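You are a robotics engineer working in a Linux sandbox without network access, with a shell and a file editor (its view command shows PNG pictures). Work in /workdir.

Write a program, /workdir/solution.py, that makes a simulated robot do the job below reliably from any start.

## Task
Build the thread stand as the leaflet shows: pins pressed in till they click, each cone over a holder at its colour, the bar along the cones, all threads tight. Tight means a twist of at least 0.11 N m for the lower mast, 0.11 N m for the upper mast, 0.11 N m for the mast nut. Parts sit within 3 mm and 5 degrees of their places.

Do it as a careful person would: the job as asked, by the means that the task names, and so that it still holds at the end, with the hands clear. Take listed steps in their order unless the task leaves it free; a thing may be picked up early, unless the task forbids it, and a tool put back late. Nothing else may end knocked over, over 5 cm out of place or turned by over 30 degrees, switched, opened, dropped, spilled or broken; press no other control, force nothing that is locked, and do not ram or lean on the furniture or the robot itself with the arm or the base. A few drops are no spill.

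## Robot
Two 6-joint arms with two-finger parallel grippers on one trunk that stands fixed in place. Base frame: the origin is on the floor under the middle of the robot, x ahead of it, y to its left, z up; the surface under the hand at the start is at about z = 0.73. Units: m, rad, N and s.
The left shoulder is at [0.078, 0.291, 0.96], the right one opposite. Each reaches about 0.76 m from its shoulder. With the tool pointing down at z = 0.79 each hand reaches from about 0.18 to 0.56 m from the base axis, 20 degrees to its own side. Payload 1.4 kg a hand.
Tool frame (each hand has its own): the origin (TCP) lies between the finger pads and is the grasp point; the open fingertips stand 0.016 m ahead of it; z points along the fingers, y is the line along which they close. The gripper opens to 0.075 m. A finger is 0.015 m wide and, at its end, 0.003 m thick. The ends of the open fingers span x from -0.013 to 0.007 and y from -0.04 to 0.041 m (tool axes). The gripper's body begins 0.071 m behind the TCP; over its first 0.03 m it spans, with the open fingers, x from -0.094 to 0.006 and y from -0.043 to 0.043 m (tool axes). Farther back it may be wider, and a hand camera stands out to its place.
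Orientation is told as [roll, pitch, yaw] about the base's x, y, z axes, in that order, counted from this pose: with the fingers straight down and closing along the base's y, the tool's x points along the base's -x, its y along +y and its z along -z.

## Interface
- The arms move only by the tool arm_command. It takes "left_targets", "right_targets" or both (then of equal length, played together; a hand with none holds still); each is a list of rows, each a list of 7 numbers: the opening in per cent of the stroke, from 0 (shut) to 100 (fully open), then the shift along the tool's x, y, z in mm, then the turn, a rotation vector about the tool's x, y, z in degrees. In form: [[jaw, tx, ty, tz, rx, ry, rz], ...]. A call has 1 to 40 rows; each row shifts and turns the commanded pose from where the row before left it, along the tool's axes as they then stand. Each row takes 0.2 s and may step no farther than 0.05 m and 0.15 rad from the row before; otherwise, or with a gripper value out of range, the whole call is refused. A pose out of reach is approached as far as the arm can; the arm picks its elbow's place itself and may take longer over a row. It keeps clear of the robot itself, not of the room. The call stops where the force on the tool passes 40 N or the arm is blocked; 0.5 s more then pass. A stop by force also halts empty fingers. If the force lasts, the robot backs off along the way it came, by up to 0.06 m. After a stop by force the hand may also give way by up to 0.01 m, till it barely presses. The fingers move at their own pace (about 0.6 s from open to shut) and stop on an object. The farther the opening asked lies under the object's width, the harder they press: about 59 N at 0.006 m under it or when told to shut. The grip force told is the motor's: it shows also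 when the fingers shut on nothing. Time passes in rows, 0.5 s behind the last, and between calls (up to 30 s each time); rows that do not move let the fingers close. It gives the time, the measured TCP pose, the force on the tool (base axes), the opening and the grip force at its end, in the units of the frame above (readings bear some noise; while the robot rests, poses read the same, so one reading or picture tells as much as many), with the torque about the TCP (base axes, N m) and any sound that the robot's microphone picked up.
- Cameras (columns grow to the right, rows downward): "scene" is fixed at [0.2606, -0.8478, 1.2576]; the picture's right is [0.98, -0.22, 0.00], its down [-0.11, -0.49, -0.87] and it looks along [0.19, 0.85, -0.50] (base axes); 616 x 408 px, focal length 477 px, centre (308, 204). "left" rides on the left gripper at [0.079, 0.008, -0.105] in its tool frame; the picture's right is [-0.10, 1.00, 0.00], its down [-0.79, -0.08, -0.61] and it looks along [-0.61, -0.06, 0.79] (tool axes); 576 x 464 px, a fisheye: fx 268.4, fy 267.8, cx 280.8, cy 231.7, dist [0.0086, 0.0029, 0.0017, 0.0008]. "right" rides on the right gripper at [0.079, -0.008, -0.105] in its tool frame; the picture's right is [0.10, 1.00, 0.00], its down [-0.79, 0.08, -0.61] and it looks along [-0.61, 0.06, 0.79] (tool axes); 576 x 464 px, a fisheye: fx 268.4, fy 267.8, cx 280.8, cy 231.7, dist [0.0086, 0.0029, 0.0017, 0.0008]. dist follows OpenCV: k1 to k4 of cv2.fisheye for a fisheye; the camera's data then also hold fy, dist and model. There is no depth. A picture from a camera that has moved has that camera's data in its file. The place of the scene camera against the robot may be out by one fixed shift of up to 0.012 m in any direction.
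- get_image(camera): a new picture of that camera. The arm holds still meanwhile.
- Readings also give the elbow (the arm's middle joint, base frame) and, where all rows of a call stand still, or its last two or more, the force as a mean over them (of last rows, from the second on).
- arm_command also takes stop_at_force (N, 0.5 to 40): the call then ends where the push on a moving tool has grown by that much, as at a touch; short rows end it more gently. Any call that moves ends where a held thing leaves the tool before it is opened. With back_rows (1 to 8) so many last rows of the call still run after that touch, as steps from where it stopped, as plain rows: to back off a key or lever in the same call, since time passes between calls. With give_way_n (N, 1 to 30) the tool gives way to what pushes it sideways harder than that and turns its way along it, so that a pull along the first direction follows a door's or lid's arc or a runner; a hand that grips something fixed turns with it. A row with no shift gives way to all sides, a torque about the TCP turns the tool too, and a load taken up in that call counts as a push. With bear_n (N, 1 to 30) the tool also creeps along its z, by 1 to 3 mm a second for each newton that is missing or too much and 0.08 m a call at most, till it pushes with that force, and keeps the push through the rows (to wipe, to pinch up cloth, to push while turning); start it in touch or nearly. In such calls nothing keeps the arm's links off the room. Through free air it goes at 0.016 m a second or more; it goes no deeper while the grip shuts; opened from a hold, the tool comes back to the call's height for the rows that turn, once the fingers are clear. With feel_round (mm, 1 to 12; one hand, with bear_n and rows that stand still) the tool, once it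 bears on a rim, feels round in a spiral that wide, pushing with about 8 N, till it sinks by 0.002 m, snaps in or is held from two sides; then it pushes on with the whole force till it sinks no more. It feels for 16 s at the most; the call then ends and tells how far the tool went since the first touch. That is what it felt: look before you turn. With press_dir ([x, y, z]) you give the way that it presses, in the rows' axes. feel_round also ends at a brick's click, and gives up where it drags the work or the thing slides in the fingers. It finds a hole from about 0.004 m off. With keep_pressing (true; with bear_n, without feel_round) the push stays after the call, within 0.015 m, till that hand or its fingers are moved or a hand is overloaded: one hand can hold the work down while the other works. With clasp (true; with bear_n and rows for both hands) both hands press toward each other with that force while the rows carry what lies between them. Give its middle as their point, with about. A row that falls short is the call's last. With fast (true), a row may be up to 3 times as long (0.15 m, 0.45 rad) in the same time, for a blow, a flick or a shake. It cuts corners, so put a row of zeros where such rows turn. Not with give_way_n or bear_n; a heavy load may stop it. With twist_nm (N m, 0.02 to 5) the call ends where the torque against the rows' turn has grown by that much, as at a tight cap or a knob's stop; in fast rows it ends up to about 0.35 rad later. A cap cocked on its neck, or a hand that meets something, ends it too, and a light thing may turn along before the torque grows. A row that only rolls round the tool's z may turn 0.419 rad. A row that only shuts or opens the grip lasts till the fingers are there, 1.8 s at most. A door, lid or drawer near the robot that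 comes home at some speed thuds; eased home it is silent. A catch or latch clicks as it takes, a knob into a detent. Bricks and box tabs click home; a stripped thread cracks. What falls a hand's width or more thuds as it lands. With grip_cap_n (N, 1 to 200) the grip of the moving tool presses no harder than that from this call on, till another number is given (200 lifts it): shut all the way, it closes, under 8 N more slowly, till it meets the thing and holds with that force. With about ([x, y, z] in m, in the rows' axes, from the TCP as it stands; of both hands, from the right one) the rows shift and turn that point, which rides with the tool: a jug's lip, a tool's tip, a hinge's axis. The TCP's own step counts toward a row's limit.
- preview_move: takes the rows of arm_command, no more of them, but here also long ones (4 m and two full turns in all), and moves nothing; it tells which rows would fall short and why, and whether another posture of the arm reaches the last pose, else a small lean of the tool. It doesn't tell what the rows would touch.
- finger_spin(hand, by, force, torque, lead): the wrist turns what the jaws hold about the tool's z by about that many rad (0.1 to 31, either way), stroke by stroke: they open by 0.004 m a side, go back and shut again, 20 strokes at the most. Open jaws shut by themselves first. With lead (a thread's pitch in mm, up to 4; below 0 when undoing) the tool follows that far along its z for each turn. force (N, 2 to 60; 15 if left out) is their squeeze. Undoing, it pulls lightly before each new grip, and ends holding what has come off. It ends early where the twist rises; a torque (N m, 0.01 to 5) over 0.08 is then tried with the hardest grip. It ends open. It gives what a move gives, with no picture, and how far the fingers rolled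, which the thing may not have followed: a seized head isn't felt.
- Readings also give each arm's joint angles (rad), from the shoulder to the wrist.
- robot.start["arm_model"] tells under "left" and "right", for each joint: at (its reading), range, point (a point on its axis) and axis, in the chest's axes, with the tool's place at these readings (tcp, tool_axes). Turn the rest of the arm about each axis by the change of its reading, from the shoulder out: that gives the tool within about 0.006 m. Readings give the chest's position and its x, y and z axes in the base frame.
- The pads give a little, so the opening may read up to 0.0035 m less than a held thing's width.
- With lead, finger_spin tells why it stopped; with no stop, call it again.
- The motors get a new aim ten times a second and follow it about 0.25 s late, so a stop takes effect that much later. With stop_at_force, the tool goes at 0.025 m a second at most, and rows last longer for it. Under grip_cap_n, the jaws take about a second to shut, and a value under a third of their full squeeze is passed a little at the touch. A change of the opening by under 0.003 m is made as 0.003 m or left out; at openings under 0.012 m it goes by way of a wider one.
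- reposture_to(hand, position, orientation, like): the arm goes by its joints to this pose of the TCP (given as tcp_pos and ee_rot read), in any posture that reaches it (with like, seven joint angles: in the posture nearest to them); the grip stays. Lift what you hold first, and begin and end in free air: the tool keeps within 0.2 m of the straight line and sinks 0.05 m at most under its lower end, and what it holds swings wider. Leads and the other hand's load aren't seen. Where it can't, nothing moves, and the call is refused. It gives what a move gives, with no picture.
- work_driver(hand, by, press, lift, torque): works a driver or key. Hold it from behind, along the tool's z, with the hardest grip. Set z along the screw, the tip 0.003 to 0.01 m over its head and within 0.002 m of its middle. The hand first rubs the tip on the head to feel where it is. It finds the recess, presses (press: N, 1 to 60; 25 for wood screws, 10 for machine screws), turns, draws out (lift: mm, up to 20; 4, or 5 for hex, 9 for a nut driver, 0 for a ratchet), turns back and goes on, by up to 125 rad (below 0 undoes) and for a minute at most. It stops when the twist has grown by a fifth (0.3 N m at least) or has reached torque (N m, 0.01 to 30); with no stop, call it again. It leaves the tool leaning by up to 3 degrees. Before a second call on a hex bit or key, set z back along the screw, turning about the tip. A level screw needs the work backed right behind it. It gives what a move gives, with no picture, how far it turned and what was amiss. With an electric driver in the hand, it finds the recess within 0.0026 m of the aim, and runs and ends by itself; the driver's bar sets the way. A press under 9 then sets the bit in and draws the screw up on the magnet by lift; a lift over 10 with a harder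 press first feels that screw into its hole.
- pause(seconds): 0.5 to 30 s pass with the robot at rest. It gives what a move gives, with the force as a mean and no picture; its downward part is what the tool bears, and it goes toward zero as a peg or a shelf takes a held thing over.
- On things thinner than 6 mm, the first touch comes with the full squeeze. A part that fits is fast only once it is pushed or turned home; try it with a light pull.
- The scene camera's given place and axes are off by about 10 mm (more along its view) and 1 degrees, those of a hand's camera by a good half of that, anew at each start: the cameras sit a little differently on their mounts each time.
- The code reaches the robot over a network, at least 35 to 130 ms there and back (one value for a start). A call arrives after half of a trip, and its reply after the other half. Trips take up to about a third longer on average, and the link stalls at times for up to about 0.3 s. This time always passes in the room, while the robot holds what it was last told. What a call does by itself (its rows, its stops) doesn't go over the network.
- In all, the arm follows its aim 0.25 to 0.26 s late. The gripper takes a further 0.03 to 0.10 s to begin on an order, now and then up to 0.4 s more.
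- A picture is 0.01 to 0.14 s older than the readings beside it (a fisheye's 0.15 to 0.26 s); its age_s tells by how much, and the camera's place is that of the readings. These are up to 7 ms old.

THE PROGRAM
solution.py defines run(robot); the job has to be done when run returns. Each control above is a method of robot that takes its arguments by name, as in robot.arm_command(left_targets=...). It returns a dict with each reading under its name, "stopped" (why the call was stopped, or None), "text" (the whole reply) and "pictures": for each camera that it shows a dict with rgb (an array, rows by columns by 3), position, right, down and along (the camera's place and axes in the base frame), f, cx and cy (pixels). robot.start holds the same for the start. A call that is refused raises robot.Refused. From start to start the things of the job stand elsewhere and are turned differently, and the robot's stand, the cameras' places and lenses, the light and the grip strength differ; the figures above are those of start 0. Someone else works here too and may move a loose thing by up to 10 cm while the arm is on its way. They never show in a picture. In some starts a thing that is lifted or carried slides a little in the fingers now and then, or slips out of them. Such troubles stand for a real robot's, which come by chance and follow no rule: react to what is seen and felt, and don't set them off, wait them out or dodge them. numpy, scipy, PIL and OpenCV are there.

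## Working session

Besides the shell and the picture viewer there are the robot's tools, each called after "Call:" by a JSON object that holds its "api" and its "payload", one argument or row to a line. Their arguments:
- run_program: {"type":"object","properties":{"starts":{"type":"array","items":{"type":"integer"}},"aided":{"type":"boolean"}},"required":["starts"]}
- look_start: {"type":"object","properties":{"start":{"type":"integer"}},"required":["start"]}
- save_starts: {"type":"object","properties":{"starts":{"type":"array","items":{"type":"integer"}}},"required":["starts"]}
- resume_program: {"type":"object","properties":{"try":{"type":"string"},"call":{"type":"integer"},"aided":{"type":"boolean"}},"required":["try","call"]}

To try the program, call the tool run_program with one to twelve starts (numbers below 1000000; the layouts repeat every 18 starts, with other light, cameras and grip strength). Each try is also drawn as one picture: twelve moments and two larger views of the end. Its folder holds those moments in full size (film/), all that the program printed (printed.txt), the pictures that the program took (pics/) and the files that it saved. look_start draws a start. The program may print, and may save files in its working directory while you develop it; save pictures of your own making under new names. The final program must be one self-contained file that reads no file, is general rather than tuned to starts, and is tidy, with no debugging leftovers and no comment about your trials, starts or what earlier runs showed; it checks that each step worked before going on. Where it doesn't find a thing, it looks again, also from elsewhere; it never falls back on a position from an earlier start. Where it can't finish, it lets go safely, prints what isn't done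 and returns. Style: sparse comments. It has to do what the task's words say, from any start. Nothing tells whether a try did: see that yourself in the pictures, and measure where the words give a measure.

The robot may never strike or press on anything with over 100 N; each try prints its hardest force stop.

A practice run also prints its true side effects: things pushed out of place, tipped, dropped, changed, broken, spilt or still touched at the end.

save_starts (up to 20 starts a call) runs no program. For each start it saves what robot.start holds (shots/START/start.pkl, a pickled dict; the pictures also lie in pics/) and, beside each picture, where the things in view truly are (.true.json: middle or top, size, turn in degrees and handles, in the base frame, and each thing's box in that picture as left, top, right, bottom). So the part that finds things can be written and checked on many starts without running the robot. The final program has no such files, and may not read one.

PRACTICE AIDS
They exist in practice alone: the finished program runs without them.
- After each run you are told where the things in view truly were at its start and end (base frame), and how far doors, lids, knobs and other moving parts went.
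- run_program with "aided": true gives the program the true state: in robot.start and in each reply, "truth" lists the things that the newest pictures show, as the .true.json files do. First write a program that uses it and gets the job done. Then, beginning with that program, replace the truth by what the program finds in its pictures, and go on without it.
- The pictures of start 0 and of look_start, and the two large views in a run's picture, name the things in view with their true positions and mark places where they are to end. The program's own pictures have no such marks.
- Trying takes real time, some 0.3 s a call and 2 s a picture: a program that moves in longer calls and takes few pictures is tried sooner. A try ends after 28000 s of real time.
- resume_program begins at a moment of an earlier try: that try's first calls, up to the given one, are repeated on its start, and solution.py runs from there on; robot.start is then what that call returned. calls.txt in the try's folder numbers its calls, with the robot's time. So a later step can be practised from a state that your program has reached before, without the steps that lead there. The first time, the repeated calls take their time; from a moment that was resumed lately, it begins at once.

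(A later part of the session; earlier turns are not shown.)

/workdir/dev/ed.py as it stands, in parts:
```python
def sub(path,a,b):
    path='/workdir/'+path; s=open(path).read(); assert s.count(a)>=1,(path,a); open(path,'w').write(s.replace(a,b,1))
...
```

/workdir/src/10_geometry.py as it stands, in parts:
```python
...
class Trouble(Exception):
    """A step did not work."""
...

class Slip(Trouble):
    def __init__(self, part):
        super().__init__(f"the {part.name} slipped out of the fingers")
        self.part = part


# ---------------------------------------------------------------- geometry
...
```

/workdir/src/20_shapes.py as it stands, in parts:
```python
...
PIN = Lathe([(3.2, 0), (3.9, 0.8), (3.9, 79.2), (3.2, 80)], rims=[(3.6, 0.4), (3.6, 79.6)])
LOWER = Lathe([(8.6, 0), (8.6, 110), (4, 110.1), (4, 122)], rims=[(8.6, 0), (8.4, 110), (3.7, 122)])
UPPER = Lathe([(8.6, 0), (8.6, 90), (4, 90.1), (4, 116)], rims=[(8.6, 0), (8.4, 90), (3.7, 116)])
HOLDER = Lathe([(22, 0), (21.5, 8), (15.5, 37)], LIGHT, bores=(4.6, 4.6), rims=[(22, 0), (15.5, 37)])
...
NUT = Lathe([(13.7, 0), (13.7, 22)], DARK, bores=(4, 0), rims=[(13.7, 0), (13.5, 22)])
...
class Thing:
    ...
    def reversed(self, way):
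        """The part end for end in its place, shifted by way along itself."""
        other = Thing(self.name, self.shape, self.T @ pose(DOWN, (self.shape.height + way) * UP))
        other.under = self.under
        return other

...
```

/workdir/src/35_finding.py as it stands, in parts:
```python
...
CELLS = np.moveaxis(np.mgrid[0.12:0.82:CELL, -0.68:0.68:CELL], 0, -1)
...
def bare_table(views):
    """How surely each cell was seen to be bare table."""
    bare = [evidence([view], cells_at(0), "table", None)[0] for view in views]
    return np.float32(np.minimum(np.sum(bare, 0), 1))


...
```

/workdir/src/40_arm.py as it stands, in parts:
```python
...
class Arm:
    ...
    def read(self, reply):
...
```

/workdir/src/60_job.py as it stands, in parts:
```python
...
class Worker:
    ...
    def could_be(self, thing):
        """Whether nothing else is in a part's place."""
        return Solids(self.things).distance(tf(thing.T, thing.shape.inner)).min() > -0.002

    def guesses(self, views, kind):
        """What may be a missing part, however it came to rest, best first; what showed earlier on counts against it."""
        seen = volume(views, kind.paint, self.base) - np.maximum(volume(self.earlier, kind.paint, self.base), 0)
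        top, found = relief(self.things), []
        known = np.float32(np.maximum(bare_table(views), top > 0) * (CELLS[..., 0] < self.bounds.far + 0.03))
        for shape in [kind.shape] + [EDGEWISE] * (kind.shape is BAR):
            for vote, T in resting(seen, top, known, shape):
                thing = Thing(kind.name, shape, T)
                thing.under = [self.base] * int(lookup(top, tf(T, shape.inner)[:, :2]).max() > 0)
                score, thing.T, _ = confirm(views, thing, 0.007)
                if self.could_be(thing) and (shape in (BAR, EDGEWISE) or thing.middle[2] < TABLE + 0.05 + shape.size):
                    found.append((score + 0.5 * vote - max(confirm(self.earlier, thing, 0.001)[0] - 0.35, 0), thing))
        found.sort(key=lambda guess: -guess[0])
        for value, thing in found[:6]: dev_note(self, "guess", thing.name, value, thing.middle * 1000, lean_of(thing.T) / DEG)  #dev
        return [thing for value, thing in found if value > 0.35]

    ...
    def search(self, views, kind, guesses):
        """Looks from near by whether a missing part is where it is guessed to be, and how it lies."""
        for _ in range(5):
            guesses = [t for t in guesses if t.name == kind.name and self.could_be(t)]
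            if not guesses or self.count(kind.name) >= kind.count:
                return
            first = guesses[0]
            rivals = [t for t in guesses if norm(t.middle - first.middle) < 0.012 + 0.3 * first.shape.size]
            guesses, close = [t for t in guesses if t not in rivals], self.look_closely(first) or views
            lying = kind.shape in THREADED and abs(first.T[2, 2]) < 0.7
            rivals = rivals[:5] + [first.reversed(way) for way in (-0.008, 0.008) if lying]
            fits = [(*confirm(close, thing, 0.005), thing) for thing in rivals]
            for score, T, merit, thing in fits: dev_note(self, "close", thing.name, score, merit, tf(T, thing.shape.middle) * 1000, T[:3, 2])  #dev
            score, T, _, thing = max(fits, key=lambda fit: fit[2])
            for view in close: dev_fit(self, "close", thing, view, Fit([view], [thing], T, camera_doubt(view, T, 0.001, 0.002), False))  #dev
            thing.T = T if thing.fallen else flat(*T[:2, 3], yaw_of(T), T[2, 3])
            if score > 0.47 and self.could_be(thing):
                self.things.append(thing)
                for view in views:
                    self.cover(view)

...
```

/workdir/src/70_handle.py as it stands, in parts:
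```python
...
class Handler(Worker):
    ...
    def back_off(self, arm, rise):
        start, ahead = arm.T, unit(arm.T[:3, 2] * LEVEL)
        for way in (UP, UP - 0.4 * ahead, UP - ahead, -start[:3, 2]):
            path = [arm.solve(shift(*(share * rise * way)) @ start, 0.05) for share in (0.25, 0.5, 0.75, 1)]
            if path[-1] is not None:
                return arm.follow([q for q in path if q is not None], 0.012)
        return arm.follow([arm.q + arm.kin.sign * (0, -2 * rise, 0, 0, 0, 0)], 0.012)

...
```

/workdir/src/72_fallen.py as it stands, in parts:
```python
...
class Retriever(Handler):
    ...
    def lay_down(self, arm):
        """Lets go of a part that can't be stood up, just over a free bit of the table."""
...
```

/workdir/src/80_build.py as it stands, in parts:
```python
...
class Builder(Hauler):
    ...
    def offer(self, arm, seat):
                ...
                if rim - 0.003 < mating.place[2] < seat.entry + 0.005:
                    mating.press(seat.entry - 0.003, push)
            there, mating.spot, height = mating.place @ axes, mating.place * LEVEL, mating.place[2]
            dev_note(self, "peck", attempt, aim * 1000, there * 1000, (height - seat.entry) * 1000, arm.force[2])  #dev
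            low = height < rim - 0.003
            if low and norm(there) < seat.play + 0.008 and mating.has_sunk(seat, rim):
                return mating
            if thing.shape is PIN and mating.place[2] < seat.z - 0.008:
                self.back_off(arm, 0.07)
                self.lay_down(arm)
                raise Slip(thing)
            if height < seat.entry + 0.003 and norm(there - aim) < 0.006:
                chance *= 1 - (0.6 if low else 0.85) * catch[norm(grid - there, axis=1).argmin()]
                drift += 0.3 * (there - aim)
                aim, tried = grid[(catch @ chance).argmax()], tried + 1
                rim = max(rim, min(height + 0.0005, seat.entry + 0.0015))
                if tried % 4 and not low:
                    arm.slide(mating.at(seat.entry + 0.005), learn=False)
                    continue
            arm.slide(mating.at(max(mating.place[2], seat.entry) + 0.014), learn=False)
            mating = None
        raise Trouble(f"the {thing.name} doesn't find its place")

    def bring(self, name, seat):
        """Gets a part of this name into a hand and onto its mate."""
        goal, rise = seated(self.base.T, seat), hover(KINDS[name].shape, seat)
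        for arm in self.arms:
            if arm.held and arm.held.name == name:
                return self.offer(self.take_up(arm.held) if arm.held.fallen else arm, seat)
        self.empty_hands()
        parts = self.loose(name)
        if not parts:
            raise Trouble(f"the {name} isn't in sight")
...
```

```bash
cd /workdir; python3 - <<'EOF'
exec(open('dev/ed.py').read())
sub('src/20_shapes.py','(4, 122)], rims=','(4, 122)], bores=(4.2, 0),\n              rims=')
sub('src/20_shapes.py','(4, 116)], rims=','(4, 116)], bores=(4.2, 0),\n              rims=')
sub('src/60_job.py','''            rivals = rivals[:5] + [first.reversed(way) for way in (-0.008, 0.008) if lying]
''','''            rivals = rivals[:5] + [first.reversed(way) for way in (-0.018, -0.008, 0.004) if lying]
''')
sub('src/60_job.py','if score > 0.47 and self.could_be(thing):','if score > (0.36 if kind.shape is NUT else 0.47) and self.could_be(thing):')
sub('src/60_job.py','''        known = np.float32(np.maximum(bare_table(views), top > 0) * (CELLS[..., 0] < self.bounds.far + 0.03))
''','''        inside = (CELLS[..., 0] < self.bounds.far + 0.03) & (CELLS[..., 1] > self.bounds.right + 0.03)
        known = np.float32(np.maximum(bare_table(views), top > 0) * inside)
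''')
sub('src/10_geometry.py','''class Slip(Trouble):
    def __init__(self, part):
        super().__init__(f"the {part.name} slipped out of the fingers")
''','''class Slip(Trouble):
    """A part has left the hand, and how it lies is not known."""

    def __init__(self, part, how="slipped out of the fingers"):
        super().__init__(f"the {part.name} {how}")
''')
sub('src/80_build.py','''                self.back_off(arm, 0.07)
                self.lay_down(arm)
                raise Slip(thing)
''','''                self.abandon(arm)
''')
sub('src/80_build.py','''            mating = None
        raise Trouble(f"the {thing.name} doesn't find its place")
''','''            mating = None
        if thing.name in self.dropped:
            self.abandon(arm)
        raise Trouble(f"the {thing.name} doesn't find its place")

    def abandon(self, arm):
        """Lays down a part that sits wrongly in the fingers, to be found and taken anew."""
        thing = arm.held
        self.back_off(arm, 0.07)
        self.lay_down(arm)
        raise Slip(thing, "sat wrongly in the fingers")
''')
EOF
cat src/40_arm.py; cat dev/build.py; cat dev/dry2.sh
```

```text
# ---------------------------------------------------------------- the arms

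STROKE = 0.075
STRAIGHT = 0.3
REACH = np.array([0.5, 0.45, 0.4, 0.22, 0.18, 0.1])
STIFFNESS = np.array([80, 80, 80, 10, 10, 10])
# The robot rounds the steps of a row; given in these units, they add up to a known aim.
GRAIN = np.repeat([0.0001, 0.01 * DEG], 3)
FRICTION = np.array([4, 10.5, 7.5, 7, 7.5, 6.5]) / 1000
APEX = np.array([(0.0036, -0.0404, 0.016), (0.0036, 0.0404, 0.016)])


class Calibration:
    """Where a hand and its camera truly are, given the joint readings."""
    # joint offsets, sag under gravity, play of the first two joints, arm's foot, flange, camera
    SIGMA = np.r_[[0.015] * 3, [0.035] * 3, 0.0005, 0.001, 0.002, 0.0005, 0.002, [0.003] * 3, [0.015] * 3,
                  [0.0006] * 3, [0.004] * 3, [0.005] * 3, [0.009] * 3]
    MEAN = np.r_[[0] * 6, 0.0005, 0.001, 0.001, 0.002, 0.005, [0] * 18]

    def __init__(self, kin, lens, mount):
        self.kin, self.lens, self.nominal, self.tips = kin, lens, mount, None
        self.set(self.MEAN)

    def set(self, x):
        self.x = x
        self.foot = shift(*self.kin.foot) @ twist(x[11:17]) @ shift(*-self.kin.foot)
        self.flange, self.mount = twist(x[17:23]), self.nominal @ twist(x[23:29])

    def terms(self, q, way):
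        """How the first eleven parameters turn each joint."""
        T, P, A = self.kin.chain(q)
        P, A = np.moveaxis(P, -2, 0), np.moveaxis(A, -2, 0)
        weights = [(1.5, (P[1] + P[2]) / 2), (1.0, (P[2] + P[3]) / 2), (1.55, (P[4] + T[..., :3, 3]) / 2)]
        M = np.tile(np.eye(6, 11), (*np.shape(q)[:-1], 1, 1))
        for j in (1, 2, 3):
            lever = sum(9.81 * mass * (centre - P[j]) for mass, centre in weights[j - 1:])
            M[..., j, j + 5] = A[j, ..., 1] * lever[..., 0] - A[j, ..., 0] * lever[..., 1]
        M[..., 0, 9], M[..., 1, 10] = -way, np.tanh(M[..., 1, 6] / 0.3)
        return M

    def tool(self, q, way=0.0):
        return self.foot @ self.kin.fk(q + self.terms(q, way) @ self.x[:11]) @ self.flange

    def camera(self, q, way):
        """The camera's pose, and how it moves with the parameters (a twist in the base frame)."""
        M = self.terms(q, way)
        T, P, A = self.kin.chain(q + M @ self.x[:11])
        T = self.foot @ T @ self.flange
        J = np.hstack([np.vstack([np.cross(P, A).T, A.T]) @ M, adjoint(shift(*self.kin.foot)),
                       adjoint(T), adjoint(T @ self.mount)])
        return T @ self.mount, J


def calibrate(arms, sightings):
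    """Fits the arms' errors to their fingertips and to sightings of the base; those of a group saw it in one place."""
    groups = sorted({s.group for s in sightings})
    places = {s.group: s.view.T @ s.seen for s in sightings}
    places = {g: flat(*T[:2, 3], yaw_of(T)) for g, T in places.items()}
    n = len(Calibration.SIGMA)
    for _ in range(8):
        size = n * len(arms) + 3 * len(groups)
        H, b = np.eye(size), np.zeros(size)
        for k, arm in enumerate(arms):
            cal, own = arm.cal, np.arange(n) + n * k
            H[own, own] = cal.SIGMA ** -2
            b[own] = (cal.MEAN - cal.x) / cal.SIGMA ** 2
            if cal.tips is not None:
                pixels = [cal.lens.pixels(tf(inv(cal.mount @ twist(d)), APEX)).ravel()
                          for d in np.vstack([np.zeros(6), 1e-5 * np.eye(6)])]
                J = (np.array(pixels[1:]) - pixels[0]).T / 1e-5
                H[np.ix_(own[23:], own[23:])] += J.T @ J / 0.5 ** 2
                b[own[23:]] += J.T @ (cal.tips.ravel() - pixels[0]) / 0.5 ** 2
        for s in sightings:
            arm, B = s.view.arm, places[s.group]
            camera, J = arm.cal.camera(s.view.q, s.view.way)
            r = untwist(inv(s.seen) @ inv(camera) @ B)
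            J = np.hstack([adjoint(inv(B)) @ J, -np.eye(6)[:, [0, 1, 5]]])
            own = np.r_[np.arange(n) + n * arms.index(arm), np.arange(3) + n * len(arms) + 3 * groups.index(s.group)]
            s.misfit = r @ s.weight @ r
            W = s.weight / (1 + s.misfit / 20)
            H[np.ix_(own, own)] += J.T @ W @ J
            b[own] += J.T @ W @ r
        step = np.linalg.solve(H, b)
        for k, arm in enumerate(arms):
            arm.cal.set(arm.cal.x + step[n * k:n * k + n])
        for g, move in zip(groups, step[n * len(arms):].reshape(-1, 3)):
            places[g] = places[g] @ flat(*move, z=0)
    return places


class Sighting:
    """Where the base lay in one picture."""

    def __init__(self, view, fit, group):
        self.view, self.seen, self.group, self.misfit = view, inv(view.T) @ fit.T, group, 0.0
        cov = 2 * np.linalg.inv(fit.info + np.eye(6)) + camera_doubt(view, fit.T, 0.0006, 0.002)
        self.weight = np.linalg.inv(cov)


class Arm:
    def __init__(self, robot, name):
        start = robot.start
        self.robot, self.name = robot, name
        self.kin = Kinematics(start["arm_model"][name], np.array(start["chest position"]))
        self.q, self.way = self.kin.q0, 0.0
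        self.read(start)
        lens = View(start["pictures"][name])
        self.cal = Calibration(self.kin, lens, inv(self.reading) @ lens.T)
        self.command, self.adrift, self.jaw = self.reading, True, STROKE
        self.bias, self.friction = np.zeros(6), FRICTION
        self.held, self.grip = None, None

    def read(self, reply):
        def get(key):
            return np.array(reply[f"{self.name}_{key}"])
        self.reading = pose(Rot.from_euler("xyz", get("ee_rot")).as_matrix() @ DOWN, get("tcp_pos"))
        q, coarse = self.kin.ik(self.reading), get("joint angles")[[0, 1, 3, 4, 5, 6]]
        if q is None or np.abs(q - coarse).max() > 0.01:
            q = coarse
        self.way = float(np.clip(self.way + (q[0] - self.q[0]) / 0.002, -1, 1))
        self.q, self.force, self.moment = q, get("contact_force"), get("moment")
        self.width, self.squeeze = float(get("grip_width")), float(get("grip_force"))
        self.text, self.stopped = reply["text"], reply["stopped"]

    @property
    def T(self):
        return self.cal.tool(self.q, self.way)

    def bearing(self, p):
        return math.atan2(p[1] - self.kin.foot[1], p[0] - self.kin.foot[0])

    def span(self, p):
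        return norm((p - self.kin.foot)[:2])

    def balls(self, Q, width=None, load=True):
        """Spheres that fill the arm, the hand and what it holds, for some postures."""
        Q = np.atleast_2d(Q)
        T, P, _ = self.kin.chain(Q + self.cal.terms(Q, 0) @ self.cal.x[:11])
        hand = hand_balls(max(self.width, self.jaw) if width is None else width, self.cal.mount)
        if self.held and load:
            hand = np.vstack([hand, np.c_[tf(self.grip, self.held.shape.balls[:, :3]), self.held.shape.balls[:, 3]]])
        links = [(P[:, j] + s * (P[:, j + 1] - P[:, j]))[:, None] for j, parts in ((1, 4), (2, 6), (3, 2))
                 for s in np.arange(1, parts + 1) / parts]
        X = np.concatenate([*links, hand[:, :3] @ T[:, :3, :3].transpose(0, 2, 1) + T[:, None, :3, 3]], 1)
        return tf(self.cal.foot, X), np.r_[[0.045] * len(links), hand[:, 3]]

    def solve(self, T, margin=0.03):
        """The joint readings at which the hand truly has the pose T."""
        aim = T
        for _ in range(3):
            q = self.kin.ik(aim)
            if q is None:
                if aim is not T:
                    return None
                aim = self.reading @ inv(self.T) @ T
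                continue
            aim = T @ inv(self.cal.tool(q, self.way)) @ self.kin.fk(q)
        return self.kin.ik(aim, margin)

    def play(self, poses, jaws=None, **options):
        """Commands these poses, a row each. Tells whether all rows ran."""
        jaws = [self.jaw] * len(poses) if jaws is None else jaws
        for first in range(0, len(poses), 40):
            aim, rows = self.command, []
            for T, jaw in zip(poses[first:first + 40], jaws[first:]):
                step = np.round(untwist(inv(aim) @ T) / GRAIN) * GRAIN
                aim = aim @ twist(step)
                rows.append([float(np.clip(jaw / STROKE * 100, 0, 100)), *map(float, step[:3] * 1000),
                             *map(float, step[3:] / DEG)])
            try:
                self.read(self.robot.arm_command(**{self.name + "_targets": rows}, **options))
            except self.robot.Refused as refusal:
                raise Trouble(f"a move of the {self.name} arm was refused: {refusal}") from refusal
            self.command, self.jaw = aim, jaw
            ran, lost = not self.stopped and "out of reach" not in self.text, "left the tool" in self.text
            if not ran:
                self.command, self.adrift = self.reading, True
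                if "now the measured one" not in self.text and not lost:
                    self.realign()
            if lost:
                self.read(self.robot.pause(seconds=0.5))
            if self.held and not self.jaw and self.width < 0.0035:
                part, self.held = self.held, None
                raise Slip(part)
            if not ran:
                return False
        return True

    def realign(self):
        """Makes the robot's aim known again: rows count from it, and a stop leaves it only near the reading."""
        T = self.reading
        angles = Rot.from_matrix(T[:3, :3] @ DOWN).as_euler("xyz")
        try:
            self.read(self.robot.reposture_to(hand=self.name, position=T[:3, 3].tolist(), orientation=angles.tolist(),
                                              like=np.insert(self.q, 2, 0).tolist()))
            self.command, self.adrift = T, False
        except self.robot.Refused:
            rows = [[self.jaw / STROKE * 100, 0, 0, -0.5, 0, 0, 0]] * 4
            self.read(self.robot.arm_command(**{self.name + "_targets": rows}, stop_at_force=0.5))
            self.command = self.reading
            dev_note(self, "reposture refused")  #dev

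    def steps(self, waypoints, pace):
        """Postures from the present one through the waypoints, a row apart, easing out at the end."""
        path = [self.q]
        for q in waypoints:
            T = self.kin.fk(np.linspace(path[-1], q, 9))
            moves = np.array([untwist(inv(a) @ b) for a, b in zip(T, T[1:])])
            size = 8 * max(norm(moves[:, :3], axis=1).max() / pace, norm(moves[:, 3:], axis=1).max() / min(0.135, 5 * pace))
            path += list(np.linspace(path[-1], q, int(size) + 2)[1:]) + [q] * int(size > 3 and q is not waypoints[-1])
        last = path.pop()
        if np.abs(last - path[-1]) @ REACH > 0.006:
            path += [path[-1] + share * (last - path[-1]) for share in (0.55, 0.85)]
        return np.array(path + [last])

    def lead(self, path, slack=0.002):
        """The commands for a path: each joint that has to move is led by what friction holds it back."""
        commands, way = [], np.zeros(6)
        far = np.abs(path[-1] - path[0]) + np.ptp(path, axis=0) > 2 * slack
        for k in range(1, len(path)):
            ahead = path[min(k + 1, len(path) - 1)] - path[k - 1]
            way = np.where(far & (np.abs(ahead) > 1e-4), np.sign(ahead), way)
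            commands.append(path[k] + self.bias + way * self.friction)
        return np.array(commands), way

    def learn(self, command, way, moved):
        """Notes how far the joints have stayed behind their commands."""
        way = np.where((way == 0) & (np.abs(moved) > 0.003), np.sign(moved), way)
        lag = command - self.q - self.bias
        news = np.where(way == 0, (lag - np.clip(lag, -self.friction, self.friction)) / 2,
                        np.where(np.abs(moved) > 0.002, lag - way * self.friction, 0.003 * way))
        self.bias = np.clip(self.bias + 0.45 * news, -0.04, 0.04)
        self.friction = np.clip(self.friction + 0.15 * news * way, 0.3 * FRICTION, 2 * FRICTION)

    def rows_to(self, commands):
        poses = [self.command]
        low = np.maximum(self.kin.limit[:, 0] + 0.005, [-9, -9, STRAIGHT, -9, -9, -9])
        for T in self.kin.fk(np.clip(commands, low, self.kin.limit[:, 1] - 0.005)):
            step = untwist(inv(poses[-1]) @ T)
            n = int(max(norm(step[:3]) / 0.049, norm(step[3:]) / 0.148)) + 1
            poses += [poses[-1] @ twist(step * k / n) for k in range(1, n)] + [T]
        return poses[1:]

    def follow(self, waypoints, pace=0.035, learn=True, push=None, **options):
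        """Moves through some postures. push is a point of the tool and a force that it exerts meanwhile."""
        path = self.steps(waypoints, pace)
        commands, way = self.lead(path)
        if push:
            commands += [self.strain(q, *push) for q in path[1:]]
        poses = self.rows_to(commands)
        ran = self.play(poses + poses[-1:], **options)
        dev_lag(self, path, commands, way, ran, learn and not push)  #dev
        if ran and learn and not push:
            self.learn(commands[-1], way, self.q - path[0])
        return ran

    def postures(self, poses):
        path = [self.solve(T, 0.01) for T in poses]
        if any(q is None for q in path):
            raise Trouble(f"a move is out of the {self.name} arm's reach")
        return path

    def slide(self, T, pace=0.012, **options):
        """Moves the hand in a straight line."""
        start = self.T
        step = untwist(inv(start) @ T)
        n = int(max(norm(step[:3]) / 0.02, norm(step[3:]) / 0.1)) + 1
        return self.follow(self.postures([start @ twist(step * k / n) for k in range(1, n + 1)]), pace, **options)

    def settle(self, T, tolerance=0.001, point=(0, 0, 0), tries=6, upright=0.4):
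        """Nudges the joints till a point of the tool is where the pose T puts it; height counts less."""
        goal, scale = tf(T, point), np.array([1, 1, upright, 0.06, 0.06, 0.04])
        for attempt in range(tries + 1):
            now = self.T
            error = np.r_[goal - tf(now, point), untwist(T @ inv(now))[3:]] * scale
            if norm(error) < tolerance or attempt == tries:
                break
            _, P, A = self.kin.chain(self.q)
            J = np.vstack([np.cross(A, tf(now, point) - P).T, A.T]) * scale[:, None]
            best = (np.inf, None)
            for mask in range(1, 64):
                use = np.array([mask >> j & 1 for j in range(6)], bool)
                dq = np.zeros(6)
                dq[use] = np.linalg.lstsq(J[:, use], error, rcond=None)[0]
                cost = norm(error - J @ dq) ** 2 + norm(J[:, use] * 0.0025) ** 2
                if cost < best[0] and np.abs(dq[use]).min() > 0.002 and np.abs(dq).max() < 0.15:
                    best = (cost, dq)
            if best[1] is None or not self.follow([self.q + best[1]]):
                break
        return norm(error)

    def strain(self, q, point, force):
        """How far the commands have to lie beyond q for a point of the tool to exert this force."""
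        T, P, A = self.kin.chain(q)
        return np.cross(A, tf(T, point) - P) @ force / STIFFNESS

    def bear(self, T, point, force, rows=3):
        """Exerts a force at the pose T without the soft joints giving way sideways."""
        q = self.postures([T])[0]
        goal = q + self.bias + self.strain(q, point, force)
        start = self.kin.ik(self.command)
        return self.play(self.rows_to([*np.linspace(goal if start is None else start, goal, rows + 1)[1:], goal]))

    def set_jaw(self, width):
        """Takes the push off the joints, then opens or shuts the fingers."""
        poses = self.rows_to([self.q + self.bias] * 2)
        self.play(poses + poses[-1:] * 2, [self.jaw] * len(poses) + [width] * 2)
import sys,glob
parts=sorted(glob.glob('/workdir/src/*.py'))
txt=''.join(open(p).read() for p in parts).rstrip()+'\n'
if len(sys.argv)==1: txt=''.join(l for l in txt.splitlines(True) if not l.rstrip().endswith('#dev'))
for extra in sys.argv[1:]: txt+='\n\n'+open('/workdir/dev/'+extra).read()
open('/workdir/solution.py','w').write(txt); compile(txt,'solution.py','exec')
#!/bin/bash
# dry2.sh first last level
m=$(( ($1+$2)/2 )); cd /workdir
timeout ${T:-540} python3 dev/dry.py $1 $m $3 > /tmp/d1.txt 2>&1 &
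timeout ${T:-540} python3 dev/dry.py $m $2 $3 > /tmp/d2.txt 2>&1; wait; cat /tmp/d1.txt /tmp/d2.txt | sed "s/'//g; s/rows [0-9]* aside//"
```

```bash
cd /workdir; rm -rf /tmp/src_ctxG; cp -r src /tmp/src_ctxG; dev/dry2.sh 0 18 0; python3 dev/build.py; wc solution.py; awk 'length>130' solution.py | wc -l; awk 'length>120' solution.py | wc -l; grep -n "dev_\|Proxy\|#dev" solution.py
```

```text
0 ok 23s  [site 0.53 0.44 bar legs 1, nut] (1.26, d cone) 
1 ok 19s  [site 0.53 0.44 bar legs 1, cone, holder] (1.39, d cone) 
2 ok 20s  [site 0.53 0.43 bar legs 1, holder, holder] (1.33, de bar) 
3 ok 21s  [site 0.52 0.49 bar legs 1] (1.19, de bar) 
4 ok 29s  [site 0.58 0.40 bar legs 2, cone, cone, holder, holder, holder, nut, holder] (1.25, d cone) 
5 ok 40s  [site 0.53 0.49 bar legs 1, cone, holder, holder, nut, holder, cone] (0.7, holder) 
6 ok 22s  [site 0.50 0.46 bar legs 1, holder, holder] (1.18, d cone) 
7 ok 37s  [site 0.48 0.49 bar legs 1, holder, holder, cone, cone] (0.82, holder)  
      s8: the left hand has no free way @go<visit<grasp<grasp
8 ok 20s  [site 0.53 0.47 bar legs 1, holder, nut] (1.44, holder) 
9 ok 27s  [site 0.48 0.49 bar legs 1, cone, holder, nut] (1.14, st nut) 
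10 ok 20s  [site 0.57 0.41 bar legs 1, cone, cone, holder] (1.05, st nut) 
11 ok 27s  [site 0.53 0.45 bar legs 1, cone, holder, holder, nut, holder] (1.19, d cone) 
12 ok 20s  [site 0.49 0.49 legs 0, cone] (1.35, de bar) 
13 ok 24s  [site 0.54 0.43 bar legs 1, holder, holder, nut, holder] (1.34, de bar) 
14 ok 21s  [site 0.55 0.45 bar legs 1, cone, holder, holder, nut] (1.22, d cone) 
15 ok 26s  [site 0.49 0.52 bar legs 1, holder, nut] (1.01, holder) 
16 ok 23s  [site 0.49 0.49 bar legs 1] (1.24, de bar) 
17 ok 25s  [site 0.54 0.44 bar legs 2, cone, cone, holder, holder, nut, holder] (1.35, de bar) 
  2690  17354 137586 solution.py
8
33
```

Call:
{"api": "run_program", "payload": {
  "starts": [190,191,192,193,194,195,196,197]
}}

```text
start 190: the program ran to its end; ended at 1685 s after 845 calls; force stops 0; side effects: none; picture: runs/051_start190/film.png
truly, at the start (base frame, m): cone stand base middle [0.611, -0.138, 0.749], turned -97.0 degrees; cone holder middle [0.401, 0.356, 0.748], turned 136.0 degrees; brown thread cone middle [0.428, -0.504, 0.785], turned 141.0 degrees; cone holder middle [0.319, 0.336, 0.748], turned 33.0 degrees; blue thread cone middle [0.332, -0.325, 0.785], turned -4.0 degrees; cone holder middle [0.339, 0.228, 0.748], turned -112.0 degrees; black thread cone middle [0.434, -0.318, 0.785], turned -62.0 degrees; cone holder middle [0.336, -0.027, 0.748], turned 138.0 degrees; red thread cone middle [0.331, -0.45, 0.785], turned -30.0 degrees; thread guide bar middle [0.439, -0.083, 0.736], turned -91.0 degrees; spool pin middle [0.484, 0.247, 0.776], turned -2.0 degrees; spool pin middle [0.483, 0.203, 0.776], turned -2.0 degrees; spool pin middle [0.482, 0.159, 0.776], turned -2.0 degrees; spool pin middle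 [0.48, 0.115, 0.776], turned -2.0 degrees; lower mast middle [0.64, 0.226, 0.807], turned 14.0 degrees; upper mast middle [0.655, 0.168, 0.804], turned 14.0 degrees
truly, at the end (base frame, m): cone stand base middle [0.449, -0.126, 0.749], turned -85.0 degrees; brown thread cone middle [0.443, 0.019, 0.804], turned -149.0 degrees; blue thread cone middle [0.449, -0.062, 0.804], turned 64.0 degrees; black thread cone middle [0.461, -0.189, 0.804], turned 15.0 degrees; red thread cone middle [0.468, -0.269, 0.804], turned -27.0 degrees; thread guide bar middle [0.455, -0.126, 0.963], turned -85.0 degrees; lower mast middle [0.455, -0.126, 0.818], turned -26.0 degrees; upper mast middle [0.455, -0.126, 0.925], turned -19.0 degrees; mast nut middle [0.455, -0.126, 0.98], turned -152.0 degrees; pin block middle [0.475, 0.175, 0.744], turned -92.0 degrees; peg board middle [0.639, 0.2, 0.744], turned -76.0 degrees
The thread stand is built.

start 191: the program ran to its end; ended at 1730 s after 857 calls; force stops 0; side effects: none; picture: runs/051_start191/film.png
truly, at the start (base frame, m): cone stand base middle [0.653, -0.156, 0.749], turned 97.0 degrees; cone holder middle [0.476, 0.373, 0.748], turned 99.0 degrees; brown thread cone middle [0.587, -0.513, 0.785], turned -13.0 degrees; cone holder middle [0.371, 0.23, 0.748], turned -66.0 degrees; blue thread cone middle [0.385, -0.272, 0.785], turned -179.0 degrees; cone holder middle [0.346, 0.129, 0.748], turned -4.0 degrees; black thread cone middle [0.437, -0.36, 0.785], turned -130.0 degrees; cone holder middle [0.479, 0.043, 0.748], turned -180.0 degrees; red thread cone middle [0.426, -0.501, 0.785], turned 125.0 degrees; thread guide bar middle [0.541, -0.091, 0.736], turned -93.0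 degrees; spool pin middle [0.451, 0.278, 0.776], turned 35.0 degrees; spool pin middle [0.476, 0.241, 0.776], turned 35.0 degrees; spool pin middle [0.501, 0.205, 0.776], turned 35.0 degrees; spool pin middle [0.527, 0.169, 0.776], turned 35.0 degrees; lower mast middle [0.703, 0.264, 0.807], turned 5.0 degrees; upper mast middle [0.709, 0.204, 0.804], turned 5.0 degrees
truly, at the end (base frame, m): cone stand base middle [0.461, -0.07, 0.749], turned 93.0 degrees; brown thread cone middle [0.46, -0.216, 0.804], turned 37.0 degrees; blue thread cone middle [0.458, -0.136, 0.804], turned -101.0 degrees; black thread cone middle [0.449, -0.007, 0.804], turned -67.0 degrees; red thread cone middle [0.447, 0.075, 0.804], turned -162.0 degrees; thread guide bar middle [0.454, -0.071, 0.963], turned -87.0 degrees; lower mast middle [0.455, -0.071, 0.818], turned -33.0 degrees; upper mast middle [0.455, -0.071, 0.925], turned -22.0 degrees; mast nut middle [0.455, -0.071, 0.98], turned 10.0 degrees; pin block middle [0.485, 0.225, 0.744], turned -54.0 degrees
Trouble: the cone holder has been moved.
Trouble: the cone holder has been moved.
The thread stand is built.

start 192: the program ran to its end; ended at 1471 s after 723 calls; force stops 0; side effects: none; picture: runs/051_start192/film.png
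truly, at the start (base frame, m): cone stand base middle [0.455, 0.005, 0.749], turned 95.0 degrees; cone holder middle [0.261, 0.479, 0.748], turned 17.0 degrees; brown thread cone middle [0.378, -0.368, 0.785], turned 78.0 degrees; cone holder middle [0.262, 0.305, 0.748], turned 122.0 degrees; blue thread cone middle [0.248, -0.215, 0.785], turned 0.0 degrees; cone holder middle [0.258, 0.226, 0.748], turned 122.0 degrees; black thread cone middle [0.5, -0.25, 0.785], turned 138.0 degrees; cone holder middle [0.302, 0.135, 0.748], turned -122.0 degrees; red thread cone middle [0.338, -0.467, 0.785], turned 128.0 degrees; thread guide bar middle [0.321, -0.101, 0.736], turned -91.0 degrees; spool pin middle [0.337, 0.437, 0.776], turned 9.0 degrees; spool pin middle [0.344, 0.394, 0.776], turned 9.0 degrees; spool pin middle [0.351, 0.35, 0.776], turned 9.0 degrees; spool pin middle [0.358, 0.307, 0.776], turned 9.0 degrees; lower mast middle [0.489, 0.345, 0.807], turned 20.0 degrees; upper mast middle [0.51, 0.289, 0.804], turned 20.0 degrees
truly, at the end (base frame, m): cone stand base middle [0.455, 0.006, 0.749], turned 95.0 degrees; brown thread cone middle [0.46, -0.14, 0.804], turned 127.0 degrees; blue thread cone middle [0.455, -0.059, 0.804], turned -9.0 degrees; black thread cone middle [0.441, 0.069, 0.804], turned 136.0 degrees; red thread cone middle [0.435, 0.148, 0.804], turned -151.0 degrees; thread guide bar middle [0.448, 0.005, 0.963], turned -85.0 degrees; lower mast middle [0.448, 0.005, 0.818], turned -22.0 degrees; upper mast middle [0.448, 0.005, 0.925], turned -12.0 degrees; mast nut middle [0.448, 0.005, 0.98], turned 111.0 degrees; pin block middle [0.346, 0.372, 0.744], turned -81.0 degrees; peg board middle [0.496, 0.317, 0.744],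 turned -69.0 degrees
Trouble: the cone holder has been moved.
The thread stand is built.

start 193: the program ran to its end; ended at 1563 s after 756 calls; force stops 0; side effects: none; picture: runs/051_start193/film.png
truly, at the start (base frame, m): cone stand base middle [0.531, -0.088, 0.749], turned -93.0 degrees; cone holder middle [0.334, 0.346, 0.748], turned 78.0 degrees; brown thread cone middle [0.61, -0.383, 0.785], turned 88.0 degrees; cone holder middle [0.334, 0.22, 0.748], turned -81.0 degrees; blue thread cone middle [0.371, -0.382, 0.785], turned 87.0 degrees; cone holder middle [0.323, 0.086, 0.748], turned -41.0 degrees; black thread cone middle [0.485, -0.386, 0.785], turned -76.0 degrees; cone holder middle [0.333, -0.004, 0.748], turned 147.0 degrees; red thread cone middle [0.456, -0.562, 0.785], turned -8.0 degrees; thread guide bar middle [0.413, -0.153, 0.736], turned -98.0 degrees; spool pin middle [0.435, 0.284, 0.776], turned 12.0 degrees; spool pin middle [0.444, 0.241, 0.776], turned 12.0 degrees; spool pin middle [0.453, 0.198, 0.776], turned 12.0 degrees; spool pin middle [0.462, 0.155, 0.776], turned 12.0 degrees; lower mast middle [0.635, 0.267, 0.807], turned 2.0 degrees; upper mast middle [0.638, 0.207, 0.804], turned 2.0 degrees
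truly, at the end (base frame, m): cone stand base middle [0.449, -0.093, 0.749], turned -91.0 degrees; brown thread cone middle [0.458, 0.049, 0.804], turned 154.0 degrees; blue thread cone middle [0.456, -0.028, 0.804], turned 152.0 degrees; black thread cone middle [0.455, -0.159, 0.804], turned 1.0 degrees; red thread cone middle [0.453, -0.239, 0.804], turned 65.0 degrees; thread guide bar middle [0.456, -0.094, 0.963], turned -91.0 degrees; lower mast middle [0.456, -0.094, 0.818], turned -37.0 degrees; upper mast middle [0.456, -0.094, 0.925], turned -27.0 degrees; mast nut middle [0.456, -0.094, 0.98], turned 171.0 degrees; pin block middle [0.445, 0.217, 0.744], turned -79.0 degrees; peg board middle [0.628, 0.239, 0.744], turned -88.0 degrees
The thread stand is built.

start 194: the program ran to its end; ended at 1708 s after 859 calls; force stops 0; side effects: none; picture: runs/051_start194/film.png
truly, at the start (base frame, m): cone stand base middle [0.569, -0.099, 0.749], turned -94.0 degrees; cone holder middle [0.389, 0.39, 0.748], turned -67.0 degrees; brown thread cone middle [0.493, -0.456, 0.785], turned -121.0 degrees; cone holder middle [0.387, 0.268, 0.748], turned -116.0 degrees; blue thread cone middle [0.354, -0.266, 0.785], turned 84.0 degrees; cone holder middle [0.374, 0.168, 0.748], turned -144.0 degrees; black thread cone middle [0.589, -0.351, 0.785], turned -88.0 degrees; cone holder middle [0.449, 0.065, 0.748], turned 116.0 degrees; red thread cone middle [0.391, -0.393, 0.785], turned -104.0 degrees; thread guide bar middle [0.43, -0.182, 0.736], turned -84.0 degrees; spool pin middle [0.487, 0.296, 0.776], turned 9.0 degrees; spool pin middle [0.494, 0.253, 0.776], turned 9.0 degrees; spool pin middle [0.5, 0.209, 0.776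], turned 9.0 degrees; spool pin middle [0.507, 0.166, 0.776], turned 9.0 degrees; lower mast middle [0.691, 0.266, 0.807], turned 19.0 degrees; upper mast middle [0.711, 0.209, 0.804], turned 19.0 degrees
truly, at the end (base frame, m): cone stand base middle [0.464, -0.076, 0.749], turned -85.0 degrees; brown thread cone middle [0.456, 0.07, 0.804], turned -57.0 degrees; blue thread cone middle [0.464, -0.01, 0.804], turned 143.0 degrees; black thread cone middle [0.475, -0.141, 0.804], turned 1.0 degrees; red thread cone middle [0.484, -0.219, 0.804], turned -46.0 degrees; thread guide bar middle [0.47, -0.075, 0.963], turned -84.0 degrees; lower mast middle [0.471, -0.075, 0.818], turned -19.0 degrees; upper mast middle [0.471, -0.075, 0.925], turned -18.0 degrees; mast nut middle [0.471, -0.075, 0.98], turned -2.0 degrees; pin block middle [0.494, 0.229, 0.744], turned -81.0 degrees
The thread stand is built.

start 195: the program ran to its end; ended at 1211 s after 628 calls; force stops 0; side effects: none; picture: runs/051_start195/film.png
truly, at the start (base frame, m): cone stand base middle [0.618, 0.011, 0.749], turned -101.0 degrees; cone holder middle [0.421, 0.48, 0.748], turned -137.0 degrees; brown thread cone middle [0.594, -0.316, 0.785], turned 132.0 degrees; cone holder middle [0.408, 0.37, 0.748], turned -68.0 degrees; blue thread cone middle [0.398, -0.208, 0.785], turned -123.0 degrees; cone holder middle [0.414, 0.295, 0.748], turned -164.0 degrees; black thread cone middle [0.499, -0.32, 0.785], turned -76.0 degrees; cone holder middle [0.374, 0.094, 0.748], turned -92.0 degrees; red thread cone middle [0.399, -0.304, 0.785], turned 98.0 degrees; thread guide bar middle [0.437, 0.051, 0.736], turned -96.0 degrees; spool pin middle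 [0.523, 0.42, 0.776], turned 5.0 degrees; spool pin middle [0.527, 0.377, 0.776], turned 5.0 degrees; spool pin middle [0.532, 0.333, 0.776], turned 5.0 degrees; spool pin middle [0.536, 0.289, 0.776], turned 5.0 degrees; lower mast middle [0.611, 0.326, 0.807], turned 14.0 degrees; upper mast middle [0.626, 0.267, 0.804], turned 14.0 degrees
truly, at the end (base frame, m): cone stand base middle [0.47, 0.007, 0.749], turned -106.0 degrees; cone holder middle [0.436, -0.133, 0.767], turned 148.0 degrees; brown thread cone middle [0.517, 0.144, 0.804], turned -153.0 degrees; cone holder middle [0.457, -0.057, 0.767], turned -34.0 degrees; blue thread cone middle [0.568, -0.049, 0.785], turned -112.0 degrees; cone holder middle [0.493, 0.068, 0.767], turned 109.0 degrees; black thread cone middle [0.499, -0.32, 0.785], turned -76.0 degrees; red thread cone middle [0.399, -0.304, 0.785], turned 98.0 degrees; thread guide bar middle [0.364, 0.102, 0.736], turned -90.0 degrees; spool pin middle [0.493, 0.068, 0.777], turned -33.0 degrees; spool pin middle [0.436, -0.133, 0.777], turned -47.0 degrees; spool pin middle [0.457, -0.057, 0.777], turned -35.0 degrees; lower mast middle [0.476, 0.005, 0.818], turned -21.0 degrees; upper mast middle [0.476, 0.005, 0.925], turned -14.0 degrees; mast nut middle [0.445, -0.247, 0.741], turned -48.0 degrees; pin block middle [0.526, 0.354, 0.744], turned -85.0 degrees
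Trouble: the left hand has no free way.
Trouble: the left hand has no free way.
Trouble: the left hand has no free way.
Trouble: the left hand has no free way.
Trouble: the left hand has no free way.
Trouble: the left hand has no free way.
Giving up: trying again didn't help.
Not fitted: blue thread cone, black thread cone, red thread cone, thread guide bar, mast nut.

start 196: the program ran to its end; ended at 1525 s after 746 calls; force stops 0; side effects: none; picture: runs/051_start196/film.png
truly, at the start (base frame, m): cone stand base middle [0.517, 0.079, 0.749], turned 86.0 degrees; cone holder middle [0.354, 0.397, 0.748], turned 9.0 degrees; brown thread cone middle [0.512, -0.383, 0.785], turned -161.0 degrees; cone holder middle [0.251, 0.375, 0.748], turned 55.0 degrees; blue thread cone middle [0.271, -0.137, 0.785], turned 173.0 degrees; cone holder middle [0.314, 0.298, 0.748], turned -64.0 degrees; black thread cone middle [0.339, -0.233, 0.785], turned -37.0 degrees; cone holder middle [0.301, 0.203, 0.748], turned 84.0 degrees; red thread cone middle [0.361, -0.329, 0.785], turned -157.0 degrees; thread guide bar middle [0.389, 0.091, 0.736], turned -88.0 degrees; spool pin middle [0.435, 0.485, 0.776], turned 2.0 degrees; spool pin middle [0.437, 0.441, 0.776], turned 2.0 degrees; spool pin middle [0.439, 0.397, 0.776], turned 2.0 degrees; spool pin middle [0.441, 0.353, 0.776], turned 2.0 degrees; lower mast middle [0.585, 0.433, 0.807], turned 8.0 degrees; upper mast middle [0.593, 0.374, 0.804], turned 8.0 degrees
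truly, at the end (base frame, m): cone stand base middle [0.461, 0.032, 0.749], turned 86.0 degrees; brown thread cone middle [0.445, -0.111, 0.804], turned -123.0 degrees; blue thread cone middle [0.45, -0.032, 0.804], turned 168.0 degrees; black thread cone middle [0.458, 0.096, 0.804], turned -43.0 degrees; red thread cone middle [0.464, 0.176, 0.804], turned -85.0 degrees; thread guide bar middle [0.454, 0.032, 0.963], turned -94.0 degrees; lower mast middle [0.455, 0.032, 0.818], turned -39.0 degrees; upper mast middle [0.455, 0.032, 0.925], turned -34.0 degrees; mast nut middle [0.455, 0.032, 0.98], turned -130.0 degrees; pin block middle [0.434, 0.419, 0.744], turned -88.0 degrees; peg board middle [0.586, 0.401, 0.744], turned -82.0 degrees
The thread stand is built.

start 197: the program ran to its end; ended at 1664 s after 835 calls; force stops 0; side effects: none; picture: runs/051_start197/film.png
truly, at the start (base frame, m): cone stand base middle [0.548, -0.019, 0.749], turned -88.0 degrees; cone holder middle [0.394, 0.377, 0.748], turned 52.0 degrees; brown thread cone middle [0.509, -0.409, 0.785], turned 96.0 degrees; cone holder middle [0.321, 0.255, 0.748], turned -73.0 degrees; blue thread cone middle [0.394, -0.309, 0.785], turned -55.0 degrees; cone holder middle [0.343, 0.144, 0.748], turned 63.0 degrees; black thread cone middle [0.589, -0.299, 0.785], turned 112.0 degrees; cone holder middle [0.332, 0.045, 0.748], turned 104.0 degrees; red thread cone middle [0.403, -0.468, 0.785], turned 135.0 degrees; thread guide bar middle [0.434, -0.07, 0.736], turned -96.0 degrees; spool pin middle [0.424, 0.293, 0.776], turned 8.0 degrees; spool pin middle [0.431, 0.25, 0.776], turned 8.0 degrees; spool pin middle [0.437, 0.206, 0.776], turned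 8.0 degrees; spool pin middle [0.444, 0.163, 0.776], turned 8.0 degrees; lower mast middle [0.679, 0.285, 0.807], turned -19.0 degrees; upper mast middle [0.66, 0.228, 0.804], turned -19.0 degrees
truly, at the end (base frame, m): cone stand base middle [0.438, -0.078, 0.749], turned -81.0 degrees; brown thread cone middle [0.42, 0.065, 0.804], turned 154.0 degrees; blue thread cone middle [0.435, -0.014, 0.804], turned -1.0 degrees; black thread cone middle [0.454, -0.142, 0.804], turned -166.0 degrees; red thread cone middle [0.467, -0.219, 0.804], turned -158.0 degrees; thread guide bar middle [0.444, -0.078, 0.963], turned -80.0 degrees; lower mast middle [0.445, -0.077, 0.818], turned -59.0 degrees; upper mast middle [0.445, -0.077, 0.925], turned -51.0 degrees; mast nut middle [0.445, -0.077, 0.98], turned -31.0 degrees; pin block middle [0.431, 0.226, 0.744], turned -82.0 degrees
Trouble: the cone holder isn't where it was.
Trouble: the cone holder has been moved.
The thread stand is built.
```

View /workdir/runs/051_start195/film.png

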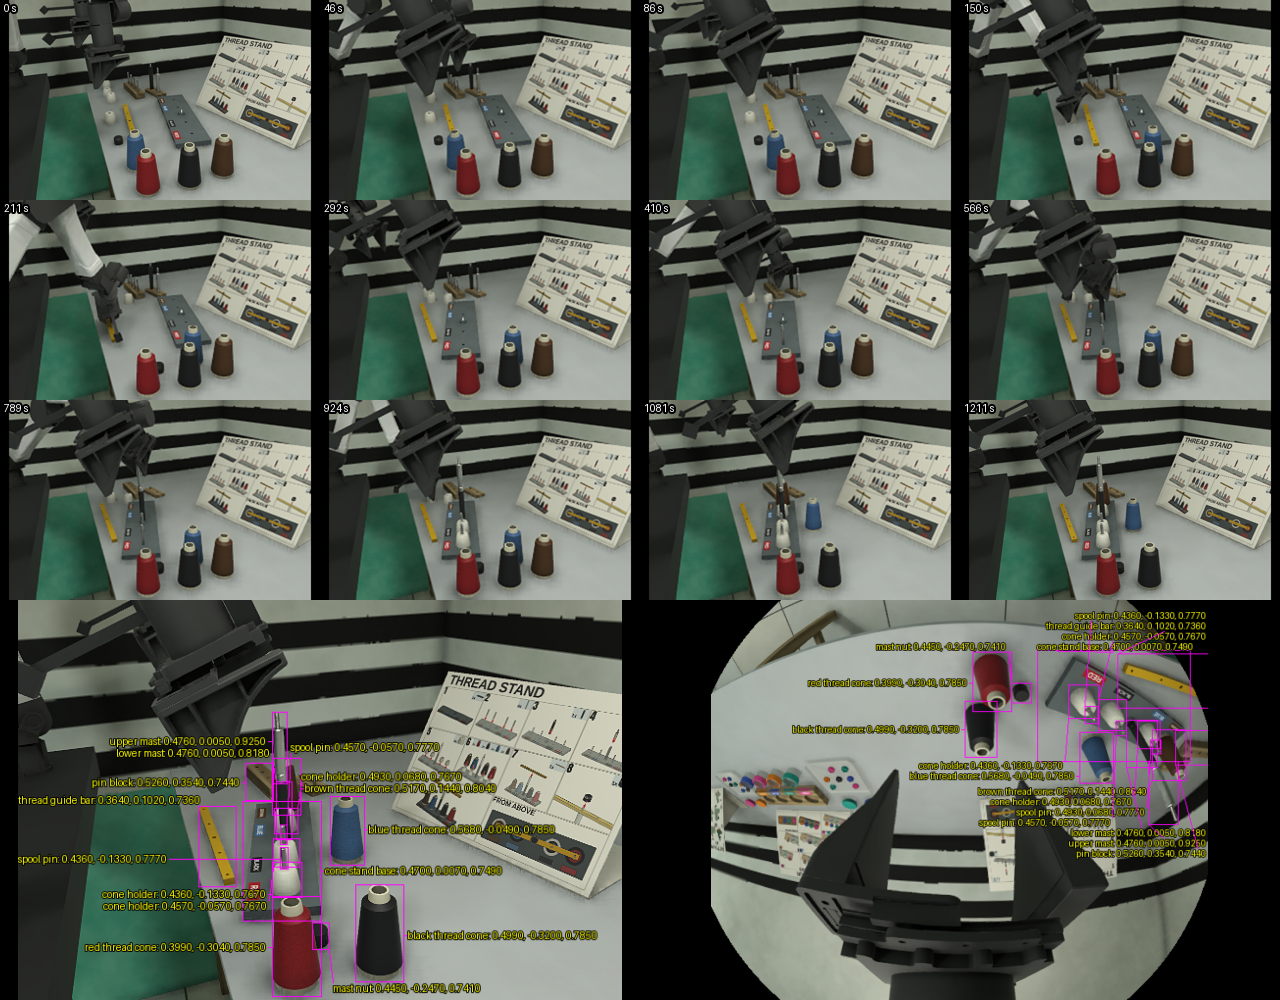

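```bash
cd /workdir; tail -25 runs/051_start195/calls.txt | cut -c1-220; ls runs/051_start195
```

```text
604 1167.9 s arm_command
605 1168.0 s get_image
606 1170.3 s arm_command
607 1170.4 s get_image
608 1172.4 s arm_command
609 1172.4 s get_image
610 1181.1 s arm_command
611 1184.6 s arm_command
612 1184.7 s get_image
613 1186.7 s arm_command
614 1186.7 s get_image
615 1189.1 s arm_command
616 1189.2 s get_image
617 1191.2 s arm_command
618 1191.2 s get_image
619 1193.0 s arm_command
620 1195.6 s arm_command
621 1195.6 s get_image
622 1197.6 s arm_command
623 1197.7 s get_image
624 1200.1 s arm_command
625 1200.1 s get_image
626 1202.1 s arm_command
627 1202.2 s get_image
628 1210.9 s arm_command
calls.txt
film
film.png
pics
printed.txt
solution.py
```

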